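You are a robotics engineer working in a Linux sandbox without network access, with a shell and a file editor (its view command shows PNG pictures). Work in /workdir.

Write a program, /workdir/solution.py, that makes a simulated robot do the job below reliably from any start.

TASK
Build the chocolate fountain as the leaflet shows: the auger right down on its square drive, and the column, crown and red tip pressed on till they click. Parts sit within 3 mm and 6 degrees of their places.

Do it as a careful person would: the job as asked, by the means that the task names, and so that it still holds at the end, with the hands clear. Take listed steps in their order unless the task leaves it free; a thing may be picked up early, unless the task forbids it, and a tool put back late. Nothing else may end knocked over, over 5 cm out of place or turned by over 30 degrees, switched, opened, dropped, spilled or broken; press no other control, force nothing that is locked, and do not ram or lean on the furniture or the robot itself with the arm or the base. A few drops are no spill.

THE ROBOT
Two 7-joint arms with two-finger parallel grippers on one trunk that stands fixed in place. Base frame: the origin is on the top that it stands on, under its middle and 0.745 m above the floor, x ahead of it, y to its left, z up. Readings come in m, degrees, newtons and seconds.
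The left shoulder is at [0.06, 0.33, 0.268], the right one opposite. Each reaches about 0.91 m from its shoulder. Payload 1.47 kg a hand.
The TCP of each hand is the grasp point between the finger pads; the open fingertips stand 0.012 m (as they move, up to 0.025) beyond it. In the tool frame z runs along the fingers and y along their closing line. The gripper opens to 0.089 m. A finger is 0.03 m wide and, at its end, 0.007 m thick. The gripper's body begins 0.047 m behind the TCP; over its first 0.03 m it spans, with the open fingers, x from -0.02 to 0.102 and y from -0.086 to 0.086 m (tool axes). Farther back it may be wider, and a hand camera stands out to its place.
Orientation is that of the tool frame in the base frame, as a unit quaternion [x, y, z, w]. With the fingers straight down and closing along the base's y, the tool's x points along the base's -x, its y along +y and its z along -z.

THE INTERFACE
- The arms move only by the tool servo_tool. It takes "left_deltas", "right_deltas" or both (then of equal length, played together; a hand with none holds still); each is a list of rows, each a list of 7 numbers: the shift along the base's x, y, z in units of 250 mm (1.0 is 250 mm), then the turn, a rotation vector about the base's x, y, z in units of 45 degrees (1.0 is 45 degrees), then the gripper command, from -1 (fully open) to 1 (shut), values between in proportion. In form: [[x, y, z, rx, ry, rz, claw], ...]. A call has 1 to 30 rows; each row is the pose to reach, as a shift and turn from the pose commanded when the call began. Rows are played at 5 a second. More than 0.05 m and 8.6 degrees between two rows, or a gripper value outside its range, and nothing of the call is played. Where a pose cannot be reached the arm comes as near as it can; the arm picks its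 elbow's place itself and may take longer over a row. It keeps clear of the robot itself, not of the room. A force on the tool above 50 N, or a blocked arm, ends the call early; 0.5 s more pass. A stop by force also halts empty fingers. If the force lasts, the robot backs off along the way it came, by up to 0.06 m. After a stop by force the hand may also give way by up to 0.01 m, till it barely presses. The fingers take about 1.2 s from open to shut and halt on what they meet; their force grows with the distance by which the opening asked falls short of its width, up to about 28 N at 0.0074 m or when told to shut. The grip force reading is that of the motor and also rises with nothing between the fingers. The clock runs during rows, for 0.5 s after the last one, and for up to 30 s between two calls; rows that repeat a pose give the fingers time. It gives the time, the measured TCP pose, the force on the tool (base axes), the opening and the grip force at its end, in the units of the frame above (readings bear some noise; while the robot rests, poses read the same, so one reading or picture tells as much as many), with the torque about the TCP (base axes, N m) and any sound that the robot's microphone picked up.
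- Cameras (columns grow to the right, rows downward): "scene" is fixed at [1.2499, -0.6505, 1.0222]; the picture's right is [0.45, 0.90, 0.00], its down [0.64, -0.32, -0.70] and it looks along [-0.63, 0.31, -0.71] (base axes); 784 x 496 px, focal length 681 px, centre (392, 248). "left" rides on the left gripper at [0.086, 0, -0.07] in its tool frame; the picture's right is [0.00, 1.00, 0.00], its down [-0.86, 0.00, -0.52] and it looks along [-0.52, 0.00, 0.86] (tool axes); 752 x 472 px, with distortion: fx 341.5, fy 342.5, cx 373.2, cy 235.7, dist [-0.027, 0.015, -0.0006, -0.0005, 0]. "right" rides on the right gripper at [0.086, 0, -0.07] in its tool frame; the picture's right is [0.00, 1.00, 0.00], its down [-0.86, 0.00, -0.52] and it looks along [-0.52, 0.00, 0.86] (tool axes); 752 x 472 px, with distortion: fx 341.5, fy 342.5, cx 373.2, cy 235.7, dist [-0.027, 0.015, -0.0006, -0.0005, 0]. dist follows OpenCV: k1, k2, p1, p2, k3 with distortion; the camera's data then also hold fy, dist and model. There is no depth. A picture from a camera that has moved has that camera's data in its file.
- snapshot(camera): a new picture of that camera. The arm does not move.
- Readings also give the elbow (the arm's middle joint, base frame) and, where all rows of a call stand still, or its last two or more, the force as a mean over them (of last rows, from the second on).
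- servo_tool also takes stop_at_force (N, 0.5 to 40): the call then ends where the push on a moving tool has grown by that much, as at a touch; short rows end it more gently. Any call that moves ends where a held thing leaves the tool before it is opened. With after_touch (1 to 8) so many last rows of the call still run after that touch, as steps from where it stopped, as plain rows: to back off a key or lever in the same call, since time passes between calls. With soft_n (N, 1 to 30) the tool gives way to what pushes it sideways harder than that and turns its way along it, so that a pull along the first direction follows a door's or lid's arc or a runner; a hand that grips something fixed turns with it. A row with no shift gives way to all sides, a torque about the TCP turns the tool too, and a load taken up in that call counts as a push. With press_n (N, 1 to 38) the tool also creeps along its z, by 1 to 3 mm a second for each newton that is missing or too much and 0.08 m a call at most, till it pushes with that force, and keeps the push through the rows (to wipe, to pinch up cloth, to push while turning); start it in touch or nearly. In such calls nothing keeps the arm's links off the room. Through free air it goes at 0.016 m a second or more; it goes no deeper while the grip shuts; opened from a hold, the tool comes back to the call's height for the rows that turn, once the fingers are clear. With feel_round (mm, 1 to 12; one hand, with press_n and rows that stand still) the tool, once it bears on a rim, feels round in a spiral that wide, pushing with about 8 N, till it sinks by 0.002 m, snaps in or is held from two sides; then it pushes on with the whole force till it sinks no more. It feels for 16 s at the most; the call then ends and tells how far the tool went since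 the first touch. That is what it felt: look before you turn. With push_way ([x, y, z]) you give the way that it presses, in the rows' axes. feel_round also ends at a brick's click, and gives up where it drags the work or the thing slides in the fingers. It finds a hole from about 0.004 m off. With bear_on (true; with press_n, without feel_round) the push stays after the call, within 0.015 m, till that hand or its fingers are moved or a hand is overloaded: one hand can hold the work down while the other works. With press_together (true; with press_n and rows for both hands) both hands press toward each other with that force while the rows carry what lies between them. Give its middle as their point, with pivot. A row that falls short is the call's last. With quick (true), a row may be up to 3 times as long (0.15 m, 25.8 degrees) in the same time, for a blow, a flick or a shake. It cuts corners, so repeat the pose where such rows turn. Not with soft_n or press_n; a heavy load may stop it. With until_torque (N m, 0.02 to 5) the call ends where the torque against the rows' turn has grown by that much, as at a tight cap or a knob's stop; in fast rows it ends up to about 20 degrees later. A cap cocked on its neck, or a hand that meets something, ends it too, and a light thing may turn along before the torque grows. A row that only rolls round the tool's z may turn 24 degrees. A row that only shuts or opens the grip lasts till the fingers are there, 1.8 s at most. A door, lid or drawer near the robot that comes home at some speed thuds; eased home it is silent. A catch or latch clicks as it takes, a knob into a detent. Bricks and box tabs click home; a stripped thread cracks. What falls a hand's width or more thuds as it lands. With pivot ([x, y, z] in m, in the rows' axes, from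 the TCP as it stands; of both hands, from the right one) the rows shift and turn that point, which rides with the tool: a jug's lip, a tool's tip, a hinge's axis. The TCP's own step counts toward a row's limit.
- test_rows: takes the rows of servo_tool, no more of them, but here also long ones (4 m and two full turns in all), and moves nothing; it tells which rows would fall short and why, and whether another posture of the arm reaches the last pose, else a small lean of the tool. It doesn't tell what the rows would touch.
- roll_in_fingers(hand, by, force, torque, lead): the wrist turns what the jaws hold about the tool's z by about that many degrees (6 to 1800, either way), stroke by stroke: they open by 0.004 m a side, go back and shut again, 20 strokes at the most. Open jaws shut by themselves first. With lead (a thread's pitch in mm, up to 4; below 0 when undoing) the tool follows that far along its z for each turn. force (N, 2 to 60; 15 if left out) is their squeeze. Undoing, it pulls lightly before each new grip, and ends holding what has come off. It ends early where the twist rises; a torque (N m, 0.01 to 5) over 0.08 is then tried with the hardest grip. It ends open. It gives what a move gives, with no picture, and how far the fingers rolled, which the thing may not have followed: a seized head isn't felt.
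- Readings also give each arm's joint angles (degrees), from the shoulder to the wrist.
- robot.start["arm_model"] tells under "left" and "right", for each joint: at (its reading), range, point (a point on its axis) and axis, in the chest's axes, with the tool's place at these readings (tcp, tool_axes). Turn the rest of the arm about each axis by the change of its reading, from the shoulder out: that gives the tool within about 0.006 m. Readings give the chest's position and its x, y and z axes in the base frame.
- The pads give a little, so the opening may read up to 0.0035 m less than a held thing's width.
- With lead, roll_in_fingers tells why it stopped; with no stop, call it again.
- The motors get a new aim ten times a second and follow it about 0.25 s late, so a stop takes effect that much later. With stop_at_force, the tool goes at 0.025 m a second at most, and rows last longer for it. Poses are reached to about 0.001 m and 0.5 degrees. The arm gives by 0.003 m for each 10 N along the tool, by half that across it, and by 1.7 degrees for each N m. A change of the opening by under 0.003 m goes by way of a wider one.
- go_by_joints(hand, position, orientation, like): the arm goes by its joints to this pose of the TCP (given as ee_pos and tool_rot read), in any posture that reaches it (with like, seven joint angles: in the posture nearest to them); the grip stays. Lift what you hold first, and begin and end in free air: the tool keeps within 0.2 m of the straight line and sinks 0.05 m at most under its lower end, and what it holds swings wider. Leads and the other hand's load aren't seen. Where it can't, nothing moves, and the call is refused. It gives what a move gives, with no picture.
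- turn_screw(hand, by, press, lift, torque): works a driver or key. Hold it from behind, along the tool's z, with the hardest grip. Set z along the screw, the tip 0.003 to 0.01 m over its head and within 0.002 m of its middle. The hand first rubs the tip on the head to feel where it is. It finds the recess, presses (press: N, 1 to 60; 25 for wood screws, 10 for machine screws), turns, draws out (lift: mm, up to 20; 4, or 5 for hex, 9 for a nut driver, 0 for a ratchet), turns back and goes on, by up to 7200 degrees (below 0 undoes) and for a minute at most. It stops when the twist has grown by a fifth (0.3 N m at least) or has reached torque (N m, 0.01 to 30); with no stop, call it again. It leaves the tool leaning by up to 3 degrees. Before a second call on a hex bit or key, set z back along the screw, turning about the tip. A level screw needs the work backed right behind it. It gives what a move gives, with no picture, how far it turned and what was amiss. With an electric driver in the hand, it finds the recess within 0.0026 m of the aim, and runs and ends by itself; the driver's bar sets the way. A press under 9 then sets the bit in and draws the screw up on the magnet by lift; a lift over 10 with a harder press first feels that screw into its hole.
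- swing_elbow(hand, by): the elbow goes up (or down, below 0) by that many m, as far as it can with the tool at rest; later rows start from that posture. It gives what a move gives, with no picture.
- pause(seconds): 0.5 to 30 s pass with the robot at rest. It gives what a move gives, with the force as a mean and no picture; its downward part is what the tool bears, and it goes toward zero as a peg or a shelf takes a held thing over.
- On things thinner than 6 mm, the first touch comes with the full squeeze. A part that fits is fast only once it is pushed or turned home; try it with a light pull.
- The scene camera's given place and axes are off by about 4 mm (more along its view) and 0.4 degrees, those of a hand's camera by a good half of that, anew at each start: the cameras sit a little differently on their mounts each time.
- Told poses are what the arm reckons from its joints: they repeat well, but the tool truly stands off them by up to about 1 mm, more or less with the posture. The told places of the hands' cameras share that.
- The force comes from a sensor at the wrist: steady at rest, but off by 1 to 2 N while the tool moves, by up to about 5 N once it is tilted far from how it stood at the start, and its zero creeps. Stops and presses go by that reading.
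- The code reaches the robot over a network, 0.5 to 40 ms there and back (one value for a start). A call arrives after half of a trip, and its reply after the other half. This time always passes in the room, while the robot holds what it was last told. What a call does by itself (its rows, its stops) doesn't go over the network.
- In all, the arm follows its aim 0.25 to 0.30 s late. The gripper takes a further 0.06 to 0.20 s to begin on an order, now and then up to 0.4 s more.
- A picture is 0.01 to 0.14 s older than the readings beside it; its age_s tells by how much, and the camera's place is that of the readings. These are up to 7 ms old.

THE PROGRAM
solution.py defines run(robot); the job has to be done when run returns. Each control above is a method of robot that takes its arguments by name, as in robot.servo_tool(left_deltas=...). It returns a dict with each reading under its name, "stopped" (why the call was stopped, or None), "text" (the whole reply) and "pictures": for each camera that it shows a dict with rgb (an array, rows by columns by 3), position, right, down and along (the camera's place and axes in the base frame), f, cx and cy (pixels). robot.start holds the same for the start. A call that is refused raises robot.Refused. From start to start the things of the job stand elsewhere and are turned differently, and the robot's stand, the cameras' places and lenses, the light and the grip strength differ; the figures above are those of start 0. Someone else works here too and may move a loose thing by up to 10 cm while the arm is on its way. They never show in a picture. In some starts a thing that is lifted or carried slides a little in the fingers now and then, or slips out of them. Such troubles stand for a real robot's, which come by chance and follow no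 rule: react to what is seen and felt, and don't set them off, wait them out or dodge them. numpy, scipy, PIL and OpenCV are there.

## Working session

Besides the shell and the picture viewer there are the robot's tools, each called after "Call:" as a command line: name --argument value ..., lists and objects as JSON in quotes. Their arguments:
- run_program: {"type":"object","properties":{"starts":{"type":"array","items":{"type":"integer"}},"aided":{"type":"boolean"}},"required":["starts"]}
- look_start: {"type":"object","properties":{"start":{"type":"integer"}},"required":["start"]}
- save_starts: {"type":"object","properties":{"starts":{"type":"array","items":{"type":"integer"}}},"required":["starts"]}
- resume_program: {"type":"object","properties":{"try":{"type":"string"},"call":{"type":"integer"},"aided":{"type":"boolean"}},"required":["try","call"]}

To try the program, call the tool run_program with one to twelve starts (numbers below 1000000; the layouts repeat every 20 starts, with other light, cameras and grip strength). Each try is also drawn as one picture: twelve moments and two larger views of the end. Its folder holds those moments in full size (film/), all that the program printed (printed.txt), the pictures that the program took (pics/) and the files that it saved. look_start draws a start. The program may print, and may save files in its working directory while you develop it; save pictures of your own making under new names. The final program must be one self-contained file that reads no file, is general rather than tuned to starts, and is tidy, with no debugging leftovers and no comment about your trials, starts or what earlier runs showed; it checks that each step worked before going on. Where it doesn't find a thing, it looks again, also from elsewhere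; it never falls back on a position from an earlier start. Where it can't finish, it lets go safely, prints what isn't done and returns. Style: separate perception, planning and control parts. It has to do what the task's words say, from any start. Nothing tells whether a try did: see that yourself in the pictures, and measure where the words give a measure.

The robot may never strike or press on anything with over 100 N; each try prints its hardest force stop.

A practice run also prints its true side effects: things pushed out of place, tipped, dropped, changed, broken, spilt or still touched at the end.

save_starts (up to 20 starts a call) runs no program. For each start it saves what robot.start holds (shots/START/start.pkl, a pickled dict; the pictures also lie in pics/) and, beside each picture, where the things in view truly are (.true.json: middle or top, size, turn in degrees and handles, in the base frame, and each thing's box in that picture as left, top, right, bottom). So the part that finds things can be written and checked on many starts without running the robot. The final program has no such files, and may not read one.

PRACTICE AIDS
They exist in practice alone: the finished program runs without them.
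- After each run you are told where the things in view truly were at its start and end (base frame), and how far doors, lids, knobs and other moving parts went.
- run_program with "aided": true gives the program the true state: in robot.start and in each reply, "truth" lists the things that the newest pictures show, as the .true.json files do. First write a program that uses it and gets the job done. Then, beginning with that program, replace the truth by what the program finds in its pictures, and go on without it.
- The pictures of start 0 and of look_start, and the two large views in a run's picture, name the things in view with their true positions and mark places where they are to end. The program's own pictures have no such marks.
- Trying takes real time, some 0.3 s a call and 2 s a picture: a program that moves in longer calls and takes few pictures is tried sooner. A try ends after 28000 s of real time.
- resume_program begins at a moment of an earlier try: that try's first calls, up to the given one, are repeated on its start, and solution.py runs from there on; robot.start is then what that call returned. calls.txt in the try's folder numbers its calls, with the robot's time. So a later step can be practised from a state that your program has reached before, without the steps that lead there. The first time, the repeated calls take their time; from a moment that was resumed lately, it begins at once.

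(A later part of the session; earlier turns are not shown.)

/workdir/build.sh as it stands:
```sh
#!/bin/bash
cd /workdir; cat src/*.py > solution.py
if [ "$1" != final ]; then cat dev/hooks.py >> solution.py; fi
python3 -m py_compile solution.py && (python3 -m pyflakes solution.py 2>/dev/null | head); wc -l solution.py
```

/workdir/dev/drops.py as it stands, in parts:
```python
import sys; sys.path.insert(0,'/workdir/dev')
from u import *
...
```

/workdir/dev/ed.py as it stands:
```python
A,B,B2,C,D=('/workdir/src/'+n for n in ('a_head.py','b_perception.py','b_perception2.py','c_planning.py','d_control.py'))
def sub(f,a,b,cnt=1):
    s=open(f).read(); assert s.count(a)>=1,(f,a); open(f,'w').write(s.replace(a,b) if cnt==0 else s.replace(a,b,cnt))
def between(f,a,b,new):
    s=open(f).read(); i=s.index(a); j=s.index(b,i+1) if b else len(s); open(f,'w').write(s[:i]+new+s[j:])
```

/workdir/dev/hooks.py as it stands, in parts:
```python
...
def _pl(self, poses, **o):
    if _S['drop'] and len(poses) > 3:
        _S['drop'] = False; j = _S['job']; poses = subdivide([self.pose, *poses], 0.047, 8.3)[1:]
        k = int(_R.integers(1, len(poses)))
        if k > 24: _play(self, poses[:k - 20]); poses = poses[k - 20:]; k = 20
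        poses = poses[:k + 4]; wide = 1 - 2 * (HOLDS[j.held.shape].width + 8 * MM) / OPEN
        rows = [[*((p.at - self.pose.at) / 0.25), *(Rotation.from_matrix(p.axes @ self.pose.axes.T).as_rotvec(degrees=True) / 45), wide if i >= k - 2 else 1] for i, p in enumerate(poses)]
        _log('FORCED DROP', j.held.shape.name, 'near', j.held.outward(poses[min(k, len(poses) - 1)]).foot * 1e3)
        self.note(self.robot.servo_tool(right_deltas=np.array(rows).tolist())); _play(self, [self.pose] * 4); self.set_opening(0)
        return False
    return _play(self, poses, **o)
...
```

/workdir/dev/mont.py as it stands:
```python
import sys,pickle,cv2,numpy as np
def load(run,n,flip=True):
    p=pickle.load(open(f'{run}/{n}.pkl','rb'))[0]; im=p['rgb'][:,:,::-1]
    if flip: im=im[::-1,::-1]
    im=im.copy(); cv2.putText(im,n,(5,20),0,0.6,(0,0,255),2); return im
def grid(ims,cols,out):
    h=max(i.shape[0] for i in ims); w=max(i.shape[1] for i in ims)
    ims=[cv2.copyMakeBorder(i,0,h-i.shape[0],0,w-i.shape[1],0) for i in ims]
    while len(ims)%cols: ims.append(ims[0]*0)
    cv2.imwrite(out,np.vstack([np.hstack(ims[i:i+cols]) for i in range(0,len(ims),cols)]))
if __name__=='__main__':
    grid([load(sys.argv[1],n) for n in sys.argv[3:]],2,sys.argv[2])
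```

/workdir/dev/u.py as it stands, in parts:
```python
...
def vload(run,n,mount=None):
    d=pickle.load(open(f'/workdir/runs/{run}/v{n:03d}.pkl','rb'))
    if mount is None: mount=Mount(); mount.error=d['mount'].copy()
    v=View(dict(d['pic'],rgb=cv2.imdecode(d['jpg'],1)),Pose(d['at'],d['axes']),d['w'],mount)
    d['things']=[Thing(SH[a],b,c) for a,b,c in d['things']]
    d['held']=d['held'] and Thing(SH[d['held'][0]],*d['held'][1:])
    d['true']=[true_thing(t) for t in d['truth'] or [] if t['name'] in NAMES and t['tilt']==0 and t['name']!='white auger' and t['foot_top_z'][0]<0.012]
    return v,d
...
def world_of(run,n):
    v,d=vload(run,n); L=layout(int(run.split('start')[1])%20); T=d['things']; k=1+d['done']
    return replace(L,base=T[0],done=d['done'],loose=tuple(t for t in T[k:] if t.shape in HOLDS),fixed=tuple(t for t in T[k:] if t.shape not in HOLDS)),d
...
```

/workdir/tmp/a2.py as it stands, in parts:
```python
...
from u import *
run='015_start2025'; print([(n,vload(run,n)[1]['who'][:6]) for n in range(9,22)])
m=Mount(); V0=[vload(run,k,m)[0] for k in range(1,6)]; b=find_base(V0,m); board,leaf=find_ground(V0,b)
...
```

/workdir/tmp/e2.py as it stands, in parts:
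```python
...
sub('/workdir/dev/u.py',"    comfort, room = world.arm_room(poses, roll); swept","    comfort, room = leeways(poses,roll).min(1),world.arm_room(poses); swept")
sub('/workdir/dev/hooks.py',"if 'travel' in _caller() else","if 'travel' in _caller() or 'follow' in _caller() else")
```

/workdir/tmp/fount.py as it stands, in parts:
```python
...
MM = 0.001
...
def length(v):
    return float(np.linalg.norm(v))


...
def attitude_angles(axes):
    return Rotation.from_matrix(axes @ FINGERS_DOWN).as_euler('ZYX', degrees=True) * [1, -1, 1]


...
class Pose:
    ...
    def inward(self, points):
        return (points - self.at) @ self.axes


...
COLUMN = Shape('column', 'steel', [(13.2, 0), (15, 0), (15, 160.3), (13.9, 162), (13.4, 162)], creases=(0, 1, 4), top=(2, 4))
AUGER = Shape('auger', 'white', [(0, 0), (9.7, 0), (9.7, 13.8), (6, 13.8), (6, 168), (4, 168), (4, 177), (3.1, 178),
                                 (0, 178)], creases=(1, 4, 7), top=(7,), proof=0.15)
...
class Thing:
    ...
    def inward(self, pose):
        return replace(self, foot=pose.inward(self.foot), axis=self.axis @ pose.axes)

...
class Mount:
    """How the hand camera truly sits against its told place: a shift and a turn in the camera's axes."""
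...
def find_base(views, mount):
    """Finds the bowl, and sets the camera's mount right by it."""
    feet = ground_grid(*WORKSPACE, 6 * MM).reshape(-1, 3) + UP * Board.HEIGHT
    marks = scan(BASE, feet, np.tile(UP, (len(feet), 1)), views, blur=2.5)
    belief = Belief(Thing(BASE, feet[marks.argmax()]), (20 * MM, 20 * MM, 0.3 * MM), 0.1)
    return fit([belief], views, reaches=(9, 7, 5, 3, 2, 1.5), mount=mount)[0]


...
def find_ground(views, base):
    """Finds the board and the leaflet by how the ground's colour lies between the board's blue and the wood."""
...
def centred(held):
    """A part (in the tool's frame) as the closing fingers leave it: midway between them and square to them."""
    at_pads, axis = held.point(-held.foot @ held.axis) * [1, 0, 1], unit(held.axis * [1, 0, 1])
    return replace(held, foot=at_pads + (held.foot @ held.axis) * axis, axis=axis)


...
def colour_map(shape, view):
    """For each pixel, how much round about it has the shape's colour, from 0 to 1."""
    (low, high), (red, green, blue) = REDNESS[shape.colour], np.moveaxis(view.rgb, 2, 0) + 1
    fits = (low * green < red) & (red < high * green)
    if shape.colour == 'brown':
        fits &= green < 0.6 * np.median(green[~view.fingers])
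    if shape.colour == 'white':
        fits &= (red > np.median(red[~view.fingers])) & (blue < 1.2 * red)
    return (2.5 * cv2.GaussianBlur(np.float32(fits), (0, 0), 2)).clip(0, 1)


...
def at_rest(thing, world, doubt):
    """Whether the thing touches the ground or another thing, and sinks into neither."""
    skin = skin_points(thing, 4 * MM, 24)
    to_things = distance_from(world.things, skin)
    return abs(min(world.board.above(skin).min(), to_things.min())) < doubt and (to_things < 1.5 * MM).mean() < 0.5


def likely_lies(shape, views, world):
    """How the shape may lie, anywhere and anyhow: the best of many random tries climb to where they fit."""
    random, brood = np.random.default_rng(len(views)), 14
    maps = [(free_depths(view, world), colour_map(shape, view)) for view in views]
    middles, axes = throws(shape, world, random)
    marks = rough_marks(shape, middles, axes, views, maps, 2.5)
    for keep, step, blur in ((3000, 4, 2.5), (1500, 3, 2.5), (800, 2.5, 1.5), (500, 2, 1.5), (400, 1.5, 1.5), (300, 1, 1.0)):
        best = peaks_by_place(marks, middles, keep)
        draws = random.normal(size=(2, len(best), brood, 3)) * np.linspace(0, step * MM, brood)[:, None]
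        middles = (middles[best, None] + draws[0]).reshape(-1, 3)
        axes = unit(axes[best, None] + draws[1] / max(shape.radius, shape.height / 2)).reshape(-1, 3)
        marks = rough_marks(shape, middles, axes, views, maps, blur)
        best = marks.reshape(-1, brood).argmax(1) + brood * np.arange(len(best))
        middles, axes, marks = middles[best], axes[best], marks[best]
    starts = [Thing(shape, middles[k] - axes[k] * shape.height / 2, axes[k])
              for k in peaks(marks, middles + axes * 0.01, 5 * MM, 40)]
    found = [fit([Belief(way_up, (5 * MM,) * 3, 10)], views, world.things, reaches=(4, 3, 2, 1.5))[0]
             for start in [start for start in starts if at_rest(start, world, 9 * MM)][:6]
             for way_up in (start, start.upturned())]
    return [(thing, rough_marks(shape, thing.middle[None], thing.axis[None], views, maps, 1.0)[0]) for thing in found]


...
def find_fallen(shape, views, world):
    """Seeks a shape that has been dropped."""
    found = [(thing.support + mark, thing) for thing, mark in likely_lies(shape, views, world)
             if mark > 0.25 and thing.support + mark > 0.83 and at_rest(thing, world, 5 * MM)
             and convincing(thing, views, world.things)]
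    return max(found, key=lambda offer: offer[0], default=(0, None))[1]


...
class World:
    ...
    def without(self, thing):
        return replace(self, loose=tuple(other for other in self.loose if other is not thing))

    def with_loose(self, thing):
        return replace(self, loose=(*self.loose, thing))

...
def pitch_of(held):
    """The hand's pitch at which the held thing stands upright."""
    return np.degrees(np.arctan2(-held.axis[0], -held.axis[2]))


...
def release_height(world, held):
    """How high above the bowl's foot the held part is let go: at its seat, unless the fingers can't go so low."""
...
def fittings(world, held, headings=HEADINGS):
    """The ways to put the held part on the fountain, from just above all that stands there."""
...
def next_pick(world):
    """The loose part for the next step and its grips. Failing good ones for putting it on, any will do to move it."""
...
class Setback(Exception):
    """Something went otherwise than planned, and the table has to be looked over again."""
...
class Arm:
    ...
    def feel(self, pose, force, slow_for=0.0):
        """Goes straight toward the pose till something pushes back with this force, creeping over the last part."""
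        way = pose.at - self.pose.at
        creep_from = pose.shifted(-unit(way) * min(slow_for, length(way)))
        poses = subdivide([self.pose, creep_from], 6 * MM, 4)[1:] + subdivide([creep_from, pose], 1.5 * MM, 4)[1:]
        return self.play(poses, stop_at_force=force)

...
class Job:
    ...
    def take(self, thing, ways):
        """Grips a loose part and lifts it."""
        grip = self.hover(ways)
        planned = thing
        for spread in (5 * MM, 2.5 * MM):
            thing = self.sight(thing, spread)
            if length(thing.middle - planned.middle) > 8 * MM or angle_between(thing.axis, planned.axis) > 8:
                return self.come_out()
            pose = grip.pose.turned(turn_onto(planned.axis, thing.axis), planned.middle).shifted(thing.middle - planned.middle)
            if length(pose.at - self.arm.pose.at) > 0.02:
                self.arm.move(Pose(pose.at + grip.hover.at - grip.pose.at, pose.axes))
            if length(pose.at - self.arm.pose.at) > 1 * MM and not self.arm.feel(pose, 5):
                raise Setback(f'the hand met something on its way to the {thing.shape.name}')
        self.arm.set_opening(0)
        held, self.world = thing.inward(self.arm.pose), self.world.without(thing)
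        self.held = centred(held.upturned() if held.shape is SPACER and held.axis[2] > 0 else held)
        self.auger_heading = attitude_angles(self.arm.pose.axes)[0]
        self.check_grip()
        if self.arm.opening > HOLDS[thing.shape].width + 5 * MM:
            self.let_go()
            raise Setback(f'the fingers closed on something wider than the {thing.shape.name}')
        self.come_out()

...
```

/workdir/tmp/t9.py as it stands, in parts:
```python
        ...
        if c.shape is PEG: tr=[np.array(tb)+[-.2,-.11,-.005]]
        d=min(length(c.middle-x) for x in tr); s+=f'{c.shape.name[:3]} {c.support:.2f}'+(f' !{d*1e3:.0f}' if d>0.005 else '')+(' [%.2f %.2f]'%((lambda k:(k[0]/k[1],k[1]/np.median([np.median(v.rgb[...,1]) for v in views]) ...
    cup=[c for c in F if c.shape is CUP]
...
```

View /workdir/tmp/a1.png

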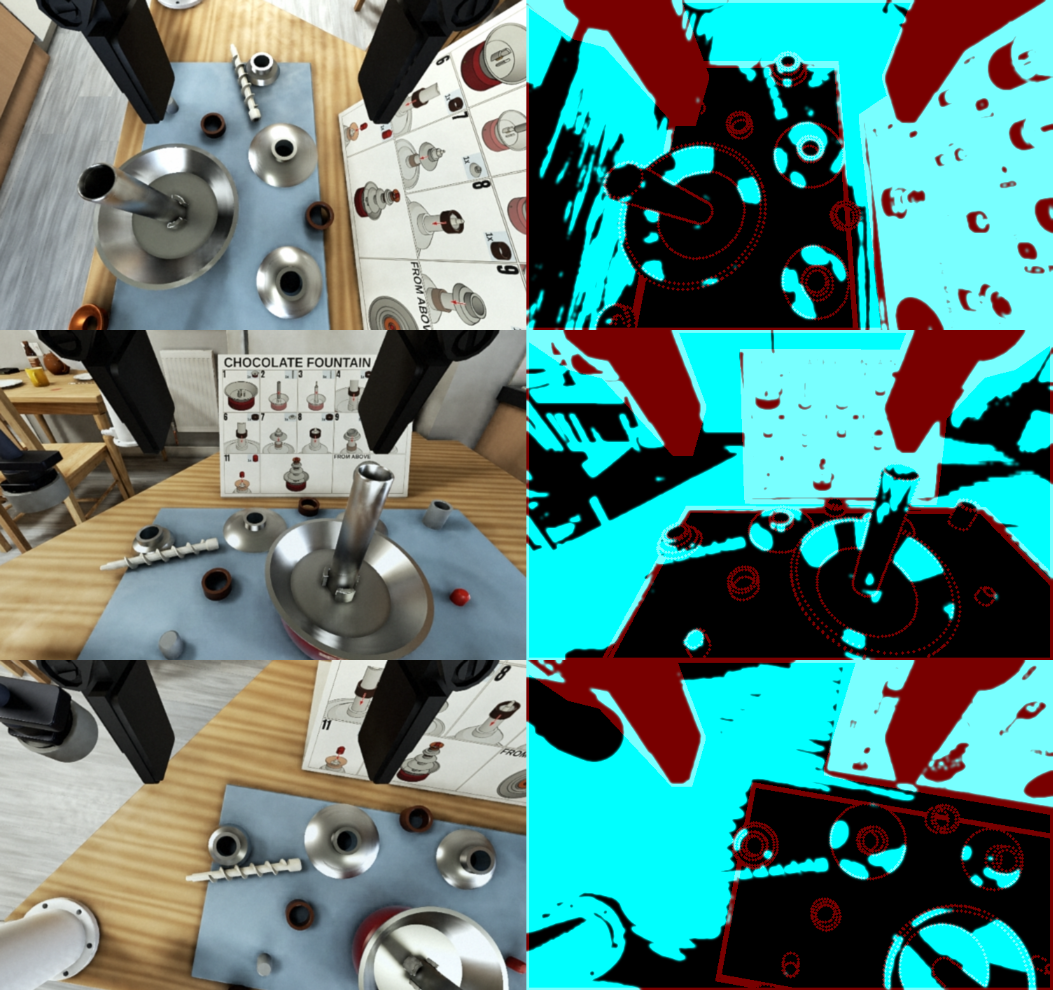

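```bash
cd /workdir && cat > tmp/e5.py <<'E'
import sys; sys.path.insert(0,'/workdir/dev')
from ed import *
sub(B2,'''    if shape.colour == 'white':
''','''    if shape.colour in ('white', 'steel'):
        fits &= red < 1.4 * blue
    if shape.colour == 'white':
''')
sub(B2,"if mark > 0.25 and thing.support + mark > 0.83 and","if mark > 0.25 and thing.support + mark > (0.65 if shape is AUGER else 0.8) and")
sub(D,'''            if length(pose.at - self.arm.pose.at) > 1 * MM and not self.arm.feel(pose, 5):
                raise Setback(f'the hand met something on its way to the {thing.shape.name}')
''','''            if length(pose.at - self.arm.pose.at) > 1 * MM and not self.arm.feel(pose, 5):
                if length(pose.at - self.arm.pose.at) > 6 * MM:
                    raise Setback(f'the hand met something on its way to the {thing.shape.name}')
                break
''')
E
python tmp/e5.py; cat > tmp/a3.py <<'E'
import sys; sys.path.insert(0,'/workdir/dev')
from u import *
run='015_start2025'
m=Mount(); V0=[vload(run,k,m)[0] for k in range(1,6)]; b=find_base(V0,m); board,leaf=find_ground(V0,b)
w,d=world_of(run,20); w=replace(w,board=board,leaflet=leaf,loose=tuple(t for t in w.loose if t.shape is not AUGER))
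for a in (15,21,26):
    V=[vload(run,n)[0] for n in range(a,a+5)]
    for t,mk in sorted(likely_lies(AUGER,V,w),key=lambda x:-x[1])[:4]: print(a,t.middle*1e3,t.axis,'%.2f %.2f'%(t.support,mk),at_rest(t,w,5*MM))
t=find_fallen(AUGER,V,w); w=w.with_loose(t); t0=time.time(); th,G=next_pick(w); print(time.time()-t0,len(G))
for g in G[:3]:
    h=centred(t.inward(g.pose)); F=fittings(w.without(t),h); print(g.pose.at*1e3,attitude_angles(g.pose.axes),g.merit,g.slack*1e3,'pitch',pitch_of(h),len(F),F and (F[0].merit,attitude_angles(F[0].pose.axes),release_height(w,h)))
E
OMP_NUM_THREADS=1 python tmp/a3.py & OMP_NUM_THREADS=1 python dev/drops.py 5 013_start1000 | cut -c1-100; wait
```

```text
15 [ 334.06 -174.65   20.1 ] [-0.96 -0.29 -0.  ] 0.52 0.37 True
15 [ 334.04 -174.66   20.11] [-0.96 -0.29 -0.  ] 0.52 0.37 True
15 [ 356.03 -407.7    -2.43] [1.   0.01 0.  ] 0.39 0.32 False
15 [ 336.42 -173.97   20.1 ] [0.96 0.29 0.  ] 0.40 0.30 True
21 [ 334.19 -174.18   20.42] [-0.96 -0.29  0.  ] 0.52 0.39 True
21 [ 334.19 -174.18   20.41] [-0.96 -0.29  0.  ] 0.52 0.39 True
21 [ 330.41 -175.34   20.41] [-0.96 -0.29 -0.  ] 0.46 0.35 True
21 [ 373.38 -406.77    0.  ] [1.   0.01 0.  ] 0.39 0.30 False
26 [ 334.03 -174.38   20.22] [-0.96 -0.29 -0.  ] 0.52 0.41 True
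26 [ 334.03 -174.38   20.22] [-0.96 -0.29 -0.  ] 0.52 0.41 True
26 [ 334.04 -174.38   20.23] [-0.96 -0.29 -0.  ] 0.52 0.41 True
26 [ 370.6  -407.51   -0.81] [1.   0.01 0.01] 0.38 0.30 False
2.386375665664673 11
[ 250.09 -190.72   37.93] [ 24.79  16.66 -27.45] 0.12226087820168985 3.5545481926464504 pitch -71.66952545565718 12 (2.0, array([105.  , -71.67,   0.  ]), np.float64(0.06702053463554886))
[ 250.15 -190.7    37.67] [ 31.5   15.06 -31.11] 0.10100538807894965 3.9313585827583784 pitch -69.75708049609267 12 (2.0, array([105.  , -69.76,   0.  ]), np.float64(0.06761440089343007))
[ 251.28 -191.56   38.83] [ 27.89  11.23 -25.88] 0.021577832236458816 4.274184426221083 pitch -75.19891195052637 12 (2.0, array([105. , -75.2,  -0. ]), np.float64(0.06661401680777385))
013_start1000 done 0 views 5
  up spacer0.80 e2.2 tt0, spacer0.79 e2.8 tt0, spacer0.72 e1.4 tt180, large tier0.69 e1.5 tt0, small
  FALLEN column 9s [([667, -766, -730], 90)]
       @[759, -418, 14] t90 s0.39 e827.1 tt90 mark 0.23 False
       @[758, -418, 14] t91 s0.39 e827.3 tt90 mark 0.26 False
  FALLEN auger 9s []
       @[718, -117, 134] t17 s0.37 e30.5 tt16 mark 0.26 True
       @[718, -117, 134] t162 s0.29 e31.2 tt16 mark 0.20 True
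  FALLEN crown 9s []
       @[568, -287, 102] t1 s0.78 e2.6 tt0 mark 0.69 True
       @[804, 74, 13] t27 s0.42 e439.5 tt0 mark 0.36 True
  FALLEN red tip 7s [([521, -267, 74], 0)]
       @[520, -269, 73] t1 s0.61 e2.5 tt0 mark 0.48 True
       @[519, -270, 72] t109 s0.38 e4.1 tt0 mark 0.29 False
```

```bash
cd /workdir && cat > tmp/e6.py <<'E'
import sys; sys.path.insert(0,'/workdir/dev')
from ed import *
sub(B2,'''        draws = random.normal(size=(2, len(best), brood, 3)) * np.linspace(0, step * MM, brood)[:, None]
''','''        draws = random.normal(size=(3, len(best), brood, 3)) * np.linspace(0, step * MM, brood)[:, None]
        draws[0] += draws[2, ..., :1] * axes[best, None] * shape.height / (4 * shape.radius)
''')
sub('/workdir/dev/hooks.py',"k = int(_R.integers(1, len(poses)))","k = int(_R.integers(1, len(poses))) if j.held.shape is not COLUMN else max(len(poses) // 2, 3)")
E
python tmp/e6.py; OMP_NUM_THREADS=1 python dev/drops.py 5 013_start1000 013_start1002| cut -c1-100; ./build.sh
```

```text
013_start1000 done 0 views 5
  up spacer0.80 e2.2 tt0, spacer0.79 e2.8 tt0, spacer0.72 e1.4 tt180, large tier0.69 e1.5 tt0, small
  FALLEN column 9s [([667, -766, -730], 90)]
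       @[772, -418, 13] t89 s0.36 e827.3 tt90 mark 0.22 False
       @[772, -418, 13] t91 s0.35 e827.4 tt90 mark 0.22 False
  FALLEN auger 9s []
       @[438, -408, 6] t92 s0.26 e424.5 tt16 mark 0.18 True
  FALLEN crown 8s []
       @[568, -287, 102] t1 s0.78 e2.6 tt0 mark 0.69 True
       @[959, -43, 25] t127 s0.45 e465.8 tt0 mark 0.38 True
  FALLEN red tip 7s [([521, -267, 74], 0)]
       @[520, -269, 73] t1 s0.61 e2.5 tt0 mark 0.47 True
       @[519, -269, 72] t102 s0.42 e3.8 tt0 mark 0.29 True
013_start1002 done 3 views 5
  up spacer0.79 e0.9 tt0, crown0.77 e2.1 tt33, small tier0.65 e1.3 tt0
  FALLEN large tier 7s [([523, -118, 25], 175)]
       @[523, -118, 23] t175 s0.79 e1.9 tt175 mark 0.66 True
       @[523, -118, 23] t5 s0.50 e1.7 tt175 mark 0.48 True
  FALLEN medium tier 8s []
       @[622, -197, 108] t7 s0.66 e1.2 tt7 mark 0.58 True
       @[622, -199, 110] t173 s0.21 e2.6 tt7 mark 0.18 False
  FALLEN spacer 7s [([549, -277, 84], 90)]
       @[550, -277, 84] t90 s0.56 e1.2 tt90 mark 0.49 True
       @[550, -277, 84] t90 s0.56 e1.3 tt90 mark 0.49 True
  FALLEN red tip 7s [([552, -101, 19], 90)]
       @[711, -351, 16] t79 s0.35 e297.2 tt90 mark 0.10 False
       @[713, -352, 19] t21 s0.31 e299.0 tt90 mark 0.08 False
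2099 solution.py
```

Call:
run_program --starts '[117,2002,2005,2008,2013,2016,2025,2023,2036]' --aided true

```text
start 117: the program ran to its end; ended at 536 s after 289 calls; force stops 0; side effects: none; picture: runs/016_start117/film.png
truly, at the start (base frame, m): white auger middle [0.82, -0.085, 0.099], turned 0.0 degrees; brown spacer middle [0.268, -0.274, 0.015], turned 89.0 degrees; large fountain tier middle [0.48, -0.1, 0.023], turned 0.0 degrees; brown spacer middle [0.29, -0.152, 0.019], turned -126.0 degrees; medium fountain tier middle [0.712, -0.101, 0.023], turned -90.0 degrees; brown spacer middle [0.845, 0.001, 0.009], turned -91.0 degrees; small fountain tier middle [0.306, -0.01, 0.018], turned 25.0 degrees; fountain column middle [0.43, -0.281, 0.091], turned -144.0 degrees; copper crown middle [0.774, -0.275, 0.019], turned -45.0 degrees; red auger tip middle [0.724, -0.19, 0.02], turned -114.0 degrees; chocolate fountain base middle [0.59, -0.255, 0.052], turned 0.0 degrees; chocolate fountain leaflet middle [0.583, 0.09, 0.133], turned 0.0 degrees; blue party board middle [0.59, -0.195, 0.028], turned 0.0 degrees
truly, at the end (base frame, m): white auger middle [0.59, -0.255, 0.153], turned 96.0 degrees; brown spacer middle [0.59, -0.255, 0.137], turned 134.0 degrees; large fountain tier middle [0.59, -0.255, 0.115], turned -30.0 degrees; brown spacer middle [0.589, -0.255, 0.093], turned -172.0 degrees; medium fountain tier middle [0.59, -0.255, 0.159], turned -120.0 degrees; brown spacer middle [0.589, -0.255, 0.181], turned -76.0 degrees; small fountain tier middle [0.59, -0.255, 0.203], turned 26.0 degrees; fountain column middle [0.59, -0.255, 0.145], turned -143.0 degrees; copper crown middle [0.59, -0.255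, 0.227], turned -97.0 degrees; red auger tip middle [0.59, -0.255, 0.242], turned -115.0 degrees; chocolate fountain base middle [0.59, -0.255, 0.052], turned 0.0 degrees
Looking again: the auger is not in the fingers.
Looking again: the crown is not in the fingers.
The fountain is built.
t 535.9 wall 1031 looks 57

start 2002: the program ran to its end; ended at 184 s after 91 calls; force stops 0; side effects: none; picture: runs/016_start2002/film.png
truly, at the start (base frame, m): white auger middle [0.82, -0.085, 0.099], turned 0.0 degrees; brown spacer middle [0.356, -0.374, 0.009], turned -144.0 degrees; large fountain tier middle [0.48, -0.1, 0.023], turned 0.0 degrees; brown spacer middle [0.338, -0.194, 0.019], turned -169.0 degrees; medium fountain tier middle [0.68, -0.095, 0.023], turned 0.0 degrees; brown spacer middle [0.878, -0.187, 0.019], turned 9.0 degrees; small fountain tier middle [0.294, -0.083, 0.023], turned 70.0 degrees; fountain column middle [0.459, -0.366, 0.081], turned 64.0 degrees; copper crown middle [0.75, -0.355, 0.018], turned 50.0 degrees; red auger tip middle [0.718, -0.211, 0.02], turned -108.0 degrees; chocolate fountain base middle [0.59, -0.255, 0.052], turned 0.0 degrees; blue party board middle [0.59, -0.195, 0.028], turned 0.0 degrees; chocolate fountain leaflet middle [0.639, 0.08, 0.133], turned 1.0 degrees
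truly, at the end (base frame, m): white auger middle [0.82, -0.085, 0.099], turned 0.0 degrees; brown spacer middle [0.356, -0.374, 0.009], turned -144.0 degrees; large fountain tier middle [0.48, -0.1, 0.023], turned 0.0 degrees; brown spacer middle [0.338, -0.194, 0.019], turned -169.0 degrees; medium fountain tier middle [0.68, -0.095, 0.023], turned 0.0 degrees; brown spacer middle [0.431, -0.227, 0.019], turned -67.0 degrees; small fountain tier middle [0.294, -0.083, 0.023], turned 70.0 degrees; fountain column middle [0.59, -0.255, 0.145], turned 70.0 degrees; copper crown middle [0.75, -0.355, 0.018], turned 50.0 degrees; red auger tip middle [0.581, -0.076, 0.02], turned -106.0 degrees; chocolate fountain base middle [0.59, -0.255, 0.052], turned 0.0 degrees
Looking again: the column is not in the fingers.
Not finished: TEST OVER. Still to be put on: auger, spacer, large tier, spacer, medium tier, spacer, small tier, crown, red tip.
t 184.1 wall 352 looks 22

start 2005: the program ran to its end; ended at 185 s after 84 calls; force stops 0; side effects: none; picture: runs/016_start2005/film.png
truly, at the start (base frame, m): white auger middle [0.82, -0.085, 0.099], turned 0.0 degrees; brown spacer middle [0.587, -0.047, 0.019], turned 122.0 degrees; large fountain tier middle [0.48, -0.1, 0.023], turned 0.0 degrees; brown spacer middle [0.361, -0.37, 0.014], turned 88.0 degrees; medium fountain tier middle [0.68, -0.095, 0.023], turned 0.0 degrees; brown spacer middle [0.885, -0.137, 0.019], turned -64.0 degrees; small fountain tier middle [0.303, -0.139, 0.023], turned 68.0 degrees; fountain column middle [0.346, -0.261, 0.091], turned -73.0 degrees; copper crown middle [0.737, -0.37, 0.014], turned -121.0 degrees; red auger tip middle [0.769, -0.241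, 0.02], turned -129.0 degrees; chocolate fountain leaflet middle [0.607, 0.103, 0.133], turned 0.0 degrees; chocolate fountain base middle [0.59, -0.255, 0.052], turned 0.0 degrees; blue party board middle [0.59, -0.195, 0.028], turned 0.0 degrees
truly, at the end (base frame, m): white auger middle [0.82, -0.085, 0.099], turned 0.0 degrees; brown spacer middle [0.587, -0.047, 0.019], turned 122.0 degrees; large fountain tier middle [0.48, -0.1, 0.023], turned 0.0 degrees; brown spacer middle [0.361, -0.37, 0.014], turned 88.0 degrees; medium fountain tier middle [0.68, -0.095, 0.023], turned 0.0 degrees; brown spacer middle [0.43, -0.226, 0.019], turned 176.0 degrees; small fountain tier middle [0.303, -0.139, 0.023], turned 68.0 degrees; fountain column middle [0.59, -0.255, 0.145], turned 75.0 degrees; copper crown middle [0.737, -0.37, 0.014], turned -121.0 degrees; red auger tip middle [0.769, -0.241, 0.02], turned -129.0 degrees; chocolate fountain base middle [0.59, -0.255, 0.052], turned 0.0 degrees
Looking again: the column is not in the fingers.
Not finished: TEST OVER. Still to be put on: auger, spacer, large tier, spacer, medium tier, spacer, small tier, crown, red tip.
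t 184.7 wall 370 looks 19

start 2008: the program ran to its end; ended at 144 s after 64 calls; force stops 0; side effects: none; picture: runs/016_start2008/film.png
truly, at the start (base frame, m): white auger middle [0.72, -0.085, 0.099], turned 0.0 degrees; brown spacer middle [0.22, -0.234, 0.019], turned 33.0 degrees; large fountain tier middle [0.38, -0.1, 0.023], turned 0.0 degrees; brown spacer middle [0.324, -0.37, 0.014], turned -34.0 degrees; medium fountain tier middle [0.587, -0.065, 0.023], turned 175.0 degrees; brown spacer middle [0.766, -0.153, 0.019], turned -49.0 degrees; small fountain tier middle [0.18, -0.024, 0.019], turned -22.0 degrees; fountain column middle [0.205, -0.31, 0.091], turned 165.0 degrees; copper crown middle [0.648, -0.346, 0.019], turned 121.0 degrees; red auger tip middle [0.671, -0.145, 0.02], turned -119.0 degrees; chocolate fountain base middle [0.49, -0.255, 0.052], turned 0.0 degrees; chocolate fountain leaflet middle [0.576, 0.107, 0.133], turned 2.0 degrees; blue party board middle [0.49, -0.195, 0.028], turned 0.0 degrees
truly, at the end (base frame, m): white auger middle [0.72, -0.085, 0.099], turned 0.0 degrees; brown spacer middle [0.22, -0.234, 0.019], turned 33.0 degrees; large fountain tier middle [0.38, -0.1, 0.023], turned 0.0 degrees; brown spacer middle [0.324, -0.37, 0.014], turned -34.0 degrees; medium fountain tier middle [0.587, -0.065, 0.023], turned 175.0 degrees; brown spacer middle [0.766, -0.153, 0.019], turned -49.0 degrees; small fountain tier middle [0.18, -0.024, 0.019], turned -23.0 degrees; fountain column middle [0.49, -0.255, 0.145], turned -57.0 degrees; copper crown middle [0.648, -0.346, 0.019], turned 121.0 degrees; red auger tip middle [0.671, -0.145, 0.02], turned -119.0 degrees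; chocolate fountain base middle [0.49, -0.255, 0.052], turned 0.0 degrees; blue party board middle [0.49, -0.195, 0.028], turned 0.0 degrees
Looking again: the column is not in the fingers.
Not finished: TEST OVER. Still to be put on: auger, spacer, large tier, spacer, medium tier, spacer, small tier, crown, red tip.
t 143.6 wall 291 looks 16

start 2013: the program ran to its end; ended at 173 s after 82 calls; force stops 0; side effects: none; picture: runs/016_start2013/film.png
truly, at the start (base frame, m): white auger middle [0.82, -0.085, 0.099], turned 0.0 degrees; brown spacer middle [0.587, -0.075, 0.019], turned -35.0 degrees; large fountain tier middle [0.48, -0.1, 0.023], turned 0.0 degrees; brown spacer middle [0.329, -0.15, 0.019], turned 21.0 degrees; medium fountain tier middle [0.707, -0.075, 0.023], turned -3.0 degrees; brown spacer middle [0.838, -0.153, 0.019], turned 176.0 degrees; small fountain tier middle [0.244, -0.092, 0.017], turned -103.0 degrees; fountain column middle [0.418, -0.3, 0.091], turned -98.0 degrees; copper crown middle [0.775, -0.292, 0.019], turned -55.0 degrees; red auger tip middle [0.732, -0.195, 0.02], turned -41.0 degrees; chocolate fountain leaflet middle [0.625, 0.146, 0.133], turned 13.0 degrees; chocolate fountain base middle [0.59, -0.255, 0.052], turned 0.0 degrees; blue party board middle [0.59, -0.195, 0.028], turned 0.0 degrees
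truly, at the end (base frame, m): white auger middle [0.82, -0.085, 0.099], turned 0.0 degrees; brown spacer middle [0.587, -0.075, 0.019], turned -35.0 degrees; large fountain tier middle [0.48, -0.1, 0.023], turned 0.0 degrees; brown spacer middle [0.329, -0.15, 0.019], turned 21.0 degrees; medium fountain tier middle [0.707, -0.075, 0.023], turned -3.0 degrees; brown spacer middle [0.381, -0.227, 0.019], turned 56.0 degrees; small fountain tier middle [0.244, -0.092, 0.017], turned -102.0 degrees; fountain column middle [0.59, -0.255, 0.145], turned -107.0 degrees; copper crown middle [0.775, -0.292, 0.019], turned -55.0 degrees; red auger tip middle [0.732, -0.195, 0.02], turned -41.0 degrees; chocolate fountain base middle [0.59, -0.255, 0.052], turned 0.0 degrees
Looking again: the column is not in the fingers.
Not finished: TEST OVER. Still to be put on: auger, spacer, large tier, spacer, medium tier, spacer, small tier, crown, red tip.
t 173.2 wall 362 looks 19

start 2016: the program ran to its end; ended at 128 s after 62 calls; force stops 0; side effects: none; picture: runs/016_start2016/film.png
truly, at the start (base frame, m): white auger middle [0.72, -0.085, 0.099], turned 0.0 degrees; brown spacer middle [0.34, -0.235, 0.019], turned 0.0 degrees; large fountain tier middle [0.38, -0.1, 0.023], turned 0.0 degrees; brown spacer middle [0.487, -0.036, 0.018], turned 92.0 degrees; medium fountain tier middle [0.591, -0.082, 0.023], turned -152.0 degrees; brown spacer middle [0.71, -0.16, 0.019], turned 21.0 degrees; small fountain tier middle [0.197, -0.124, 0.023], turned 155.0 degrees; fountain column middle [0.24, -0.316, 0.091], turned -21.0 degrees; copper crown middle [0.67, -0.27, 0.019], turned 68.0 degrees; red auger tip middle [0.65, -0.197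, 0.02], turned 55.0 degrees; chocolate fountain leaflet middle [0.529, 0.117, 0.133], turned -1.0 degrees; chocolate fountain base middle [0.49, -0.255, 0.052], turned 0.0 degrees; blue party board middle [0.49, -0.195, 0.028], turned 0.0 degrees
truly, at the end (base frame, m): white auger middle [0.72, -0.085, 0.099], turned 0.0 degrees; brown spacer middle [0.34, -0.235, 0.019], turned 0.0 degrees; large fountain tier middle [0.38, -0.1, 0.023], turned 0.0 degrees; brown spacer middle [0.487, -0.036, 0.018], turned 92.0 degrees; medium fountain tier middle [0.591, -0.082, 0.023], turned -152.0 degrees; brown spacer middle [0.71, -0.16, 0.019], turned 21.0 degrees; small fountain tier middle [0.197, -0.124, 0.023], turned 155.0 degrees; fountain column middle [0.49, -0.255, 0.145], turned -26.0 degrees; copper crown middle [0.67, -0.27, 0.019], turned 68.0 degrees; red auger tip middle [0.65, -0.197, 0.02], turned 55.0 degrees; chocolate fountain base middle [0.49, -0.255, 0.052], turned 0.0 degrees; blue party board middle [0.49, -0.195, 0.028], turned 0.0 degrees
Looking again: the column is not in the fingers.
Not finished: TEST OVER. Still to be put on: auger, spacer, large tier, spacer, medium tier, spacer, small tier, crown, red tip.
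t 127.6 wall 253 looks 16

start 2025: the program ran to its end; ended at 672 s after 302 calls; force stops 0; side effects: none; picture: runs/016_start2025/film.png
truly, at the start (base frame, m): white auger middle [0.82, -0.085, 0.099], turned 0.0 degrees; brown spacer middle [0.587, -0.047, 0.019], turned 122.0 degrees; large fountain tier middle [0.48, -0.1, 0.023], turned 0.0 degrees; brown spacer middle [0.361, -0.37, 0.014], turned 88.0 degrees; medium fountain tier middle [0.68, -0.095, 0.023], turned 0.0 degrees; brown spacer middle [0.885, -0.137, 0.019], turned -64.0 degrees; small fountain tier middle [0.303, -0.139, 0.023], turned 68.0 degrees; fountain column middle [0.346, -0.261, 0.091], turned -73.0 degrees; copper crown middle [0.737, -0.37, 0.014], turned -121.0 degrees; red auger tip middle [0.769, -0.241, 0.02], turned -129.0 degrees; chocolate fountain leaflet middle [0.607, 0.103, 0.133], turned 0.0 degrees; chocolate fountain base middle [0.59, -0.255, 0.052], turned 0.0 degrees; blue party board middle [0.59, -0.195, 0.028], turned 0.0 degrees
truly, at the end (base frame, m): white auger middle [0.656, -0.085, 0.041], turned 50.0 degrees; brown spacer middle [0.587, -0.047, 0.019], turned 122.0 degrees; large fountain tier middle [0.48, -0.1, 0.023], turned 0.0 degrees; brown spacer middle [0.361, -0.37, 0.014], turned 88.0 degrees; medium fountain tier middle [0.681, -0.095, 0.023], turned 0.0 degrees; brown spacer middle [0.755, -0.174, 0.019], turned -150.0 degrees; small fountain tier middle [0.303, -0.139, 0.023], turned 68.0 degrees; fountain column middle [0.59, -0.255, 0.145], turned -73.0 degrees; copper crown middle [0.737, -0.37, 0.014], turned -121.0 degrees; red auger tip middle [0.769, -0.241, 0.02], turned -129.0 degrees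; chocolate fountain base middle [0.59, -0.255, 0.052], turned 0.0 degrees
Looking again: the spacer is not in the fingers.
Looking again: the auger is not in the fingers.
Looking again: no auger is to be seen within reach.
Looking again: no auger is to be seen within reach.
Looking again: no auger is to be seen within reach.
Looking again: the auger is not in the fingers.
Not finished: the auger is not in the fingers. Still to be put on: auger, spacer, large tier, spacer, medium tier, spacer, small tier, crown, red tip.
t 671.6 wall 1243 looks 62

start 2023: the program ran to its end; ended at 310 s after 149 calls; force stops 0; side effects: none; picture: runs/016_start2023/film.png
truly, at the start (base frame, m): white auger middle [0.77, -0.085, 0.099], turned 0.0 degrees; brown spacer middle [0.221, -0.225, 0.016], turned 76.0 degrees; large fountain tier middle [0.43, -0.1, 0.023], turned 0.0 degrees; brown spacer middle [0.33, -0.273, 0.019], turned -80.0 degrees; medium fountain tier middle [0.674, -0.083, 0.023], turned 118.0 degrees; brown spacer middle [0.836, -0.265, 0.019], turned 125.0 degrees; small fountain tier middle [0.302, -0.124, 0.023], turned 173.0 degrees; fountain column middle [0.407, -0.338, 0.091], turned 71.0 degrees; copper crown middle [0.684, -0.254, 0.019], turned -14.0 degrees; red auger tip middle [0.695, -0.177, 0.02], turned -86.0 degrees; chocolate fountain leaflet middle [0.576, 0.123, 0.133], turned -2.0 degrees; chocolate fountain base middle [0.54, -0.255, 0.052], turned 0.0 degrees; blue party board middle [0.54, -0.195, 0.028], turned 0.0 degrees
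truly, at the end (base frame, m): white auger middle [0.54, -0.255, 0.153], turned 0.0 degrees; brown spacer middle [0.221, -0.225, 0.016], turned 76.0 degrees; large fountain tier middle [0.43, -0.1, 0.023], turned 0.0 degrees; brown spacer middle [0.33, -0.273, 0.019], turned -80.0 degrees; medium fountain tier middle [0.674, -0.083, 0.023], turned 118.0 degrees; brown spacer middle [0.836, -0.265, 0.019], turned 125.0 degrees; small fountain tier middle [0.302, -0.124, 0.023], turned 173.0 degrees; fountain column middle [0.54, -0.255, 0.145], turned 71.0 degrees; copper crown middle [0.684, -0.254, 0.019], turned -14.0 degrees; red auger tip middle [0.695, -0.177, 0.02], turned -86.0 degrees; chocolate fountain base middle [0.54, -0.255, 0.052], turned 0.0 degrees
Looking again: the auger is not in the fingers.
Looking again: the auger is not in the fingers.
Looking again: the auger is not in the fingers.
Not finished: TEST OVER. Still to be put on: spacer, large tier, spacer, medium tier, spacer, small tier, crown, red tip.
t 310.0 wall 609 looks 33

start 2036: the program ran to its end; ended at 276 s after 160 calls; force stops 0; side effects: none; picture: runs/016_start2036/film.png
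truly, at the start (base frame, m): white auger middle [0.72, -0.085, 0.099], turned 0.0 degrees; brown spacer middle [0.34, -0.235, 0.019], turned 0.0 degrees; large fountain tier middle [0.38, -0.1, 0.023], turned 0.0 degrees; brown spacer middle [0.487, -0.036, 0.018], turned 92.0 degrees; medium fountain tier middle [0.591, -0.082, 0.023], turned -152.0 degrees; brown spacer middle [0.71, -0.16, 0.019], turned 21.0 degrees; small fountain tier middle [0.197, -0.124, 0.023], turned 155.0 degrees; fountain column middle [0.24, -0.316, 0.091], turned -21.0 degrees; copper crown middle [0.67, -0.27, 0.019], turned 68.0 degrees; red auger tip middle [0.65, -0.197, 0.02], turned 55.0 degrees; chocolate fountain leaflet middle [0.529, 0.117, 0.133], turned -1.0 degrees; chocolate fountain base middle [0.49, -0.255, 0.052], turned 0.0 degrees; blue party board middle [0.49, -0.195, 0.028], turned 0.0 degrees
truly, at the end (base frame, m): white auger middle [0.71, -0.104, 0.107], turned -51.0 degrees; brown spacer middle [0.34, -0.235, 0.019], turned 0.0 degrees; large fountain tier middle [0.38, -0.1, 0.023], turned 0.0 degrees; brown spacer middle [0.487, -0.036, 0.018], turned 92.0 degrees; medium fountain tier middle [0.591, -0.082, 0.023], turned -152.0 degrees; brown spacer middle [0.71, -0.16, 0.019], turned 21.0 degrees; small fountain tier middle [0.197, -0.124, 0.023], turned 155.0 degrees; fountain column middle [0.49, -0.255, 0.145], turned -24.0 degrees; copper crown middle [0.67, -0.27, 0.019], turned 68.0 degrees; red auger tip middle [0.65, -0.197, 0.02], turned 55.0 degrees; chocolate fountain base middle [0.49, -0.255, 0.052], turned 0.0 degrees; blue party board middle [0.49, -0.195, 0.028], turned 0.0 degrees
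Looking again: the auger is not in the fingers.
Looking again: the auger is not where it was.
Looking again: the auger is not where it was.
Looking again: the auger is not where it was.
Looking again: the auger is not where it was.
Not finished: the auger is not where it was. Still to be put on: auger, spacer, large tier, spacer, medium tier, spacer, small tier, crown, red tip.
t 276.0 wall 520 looks 35
```

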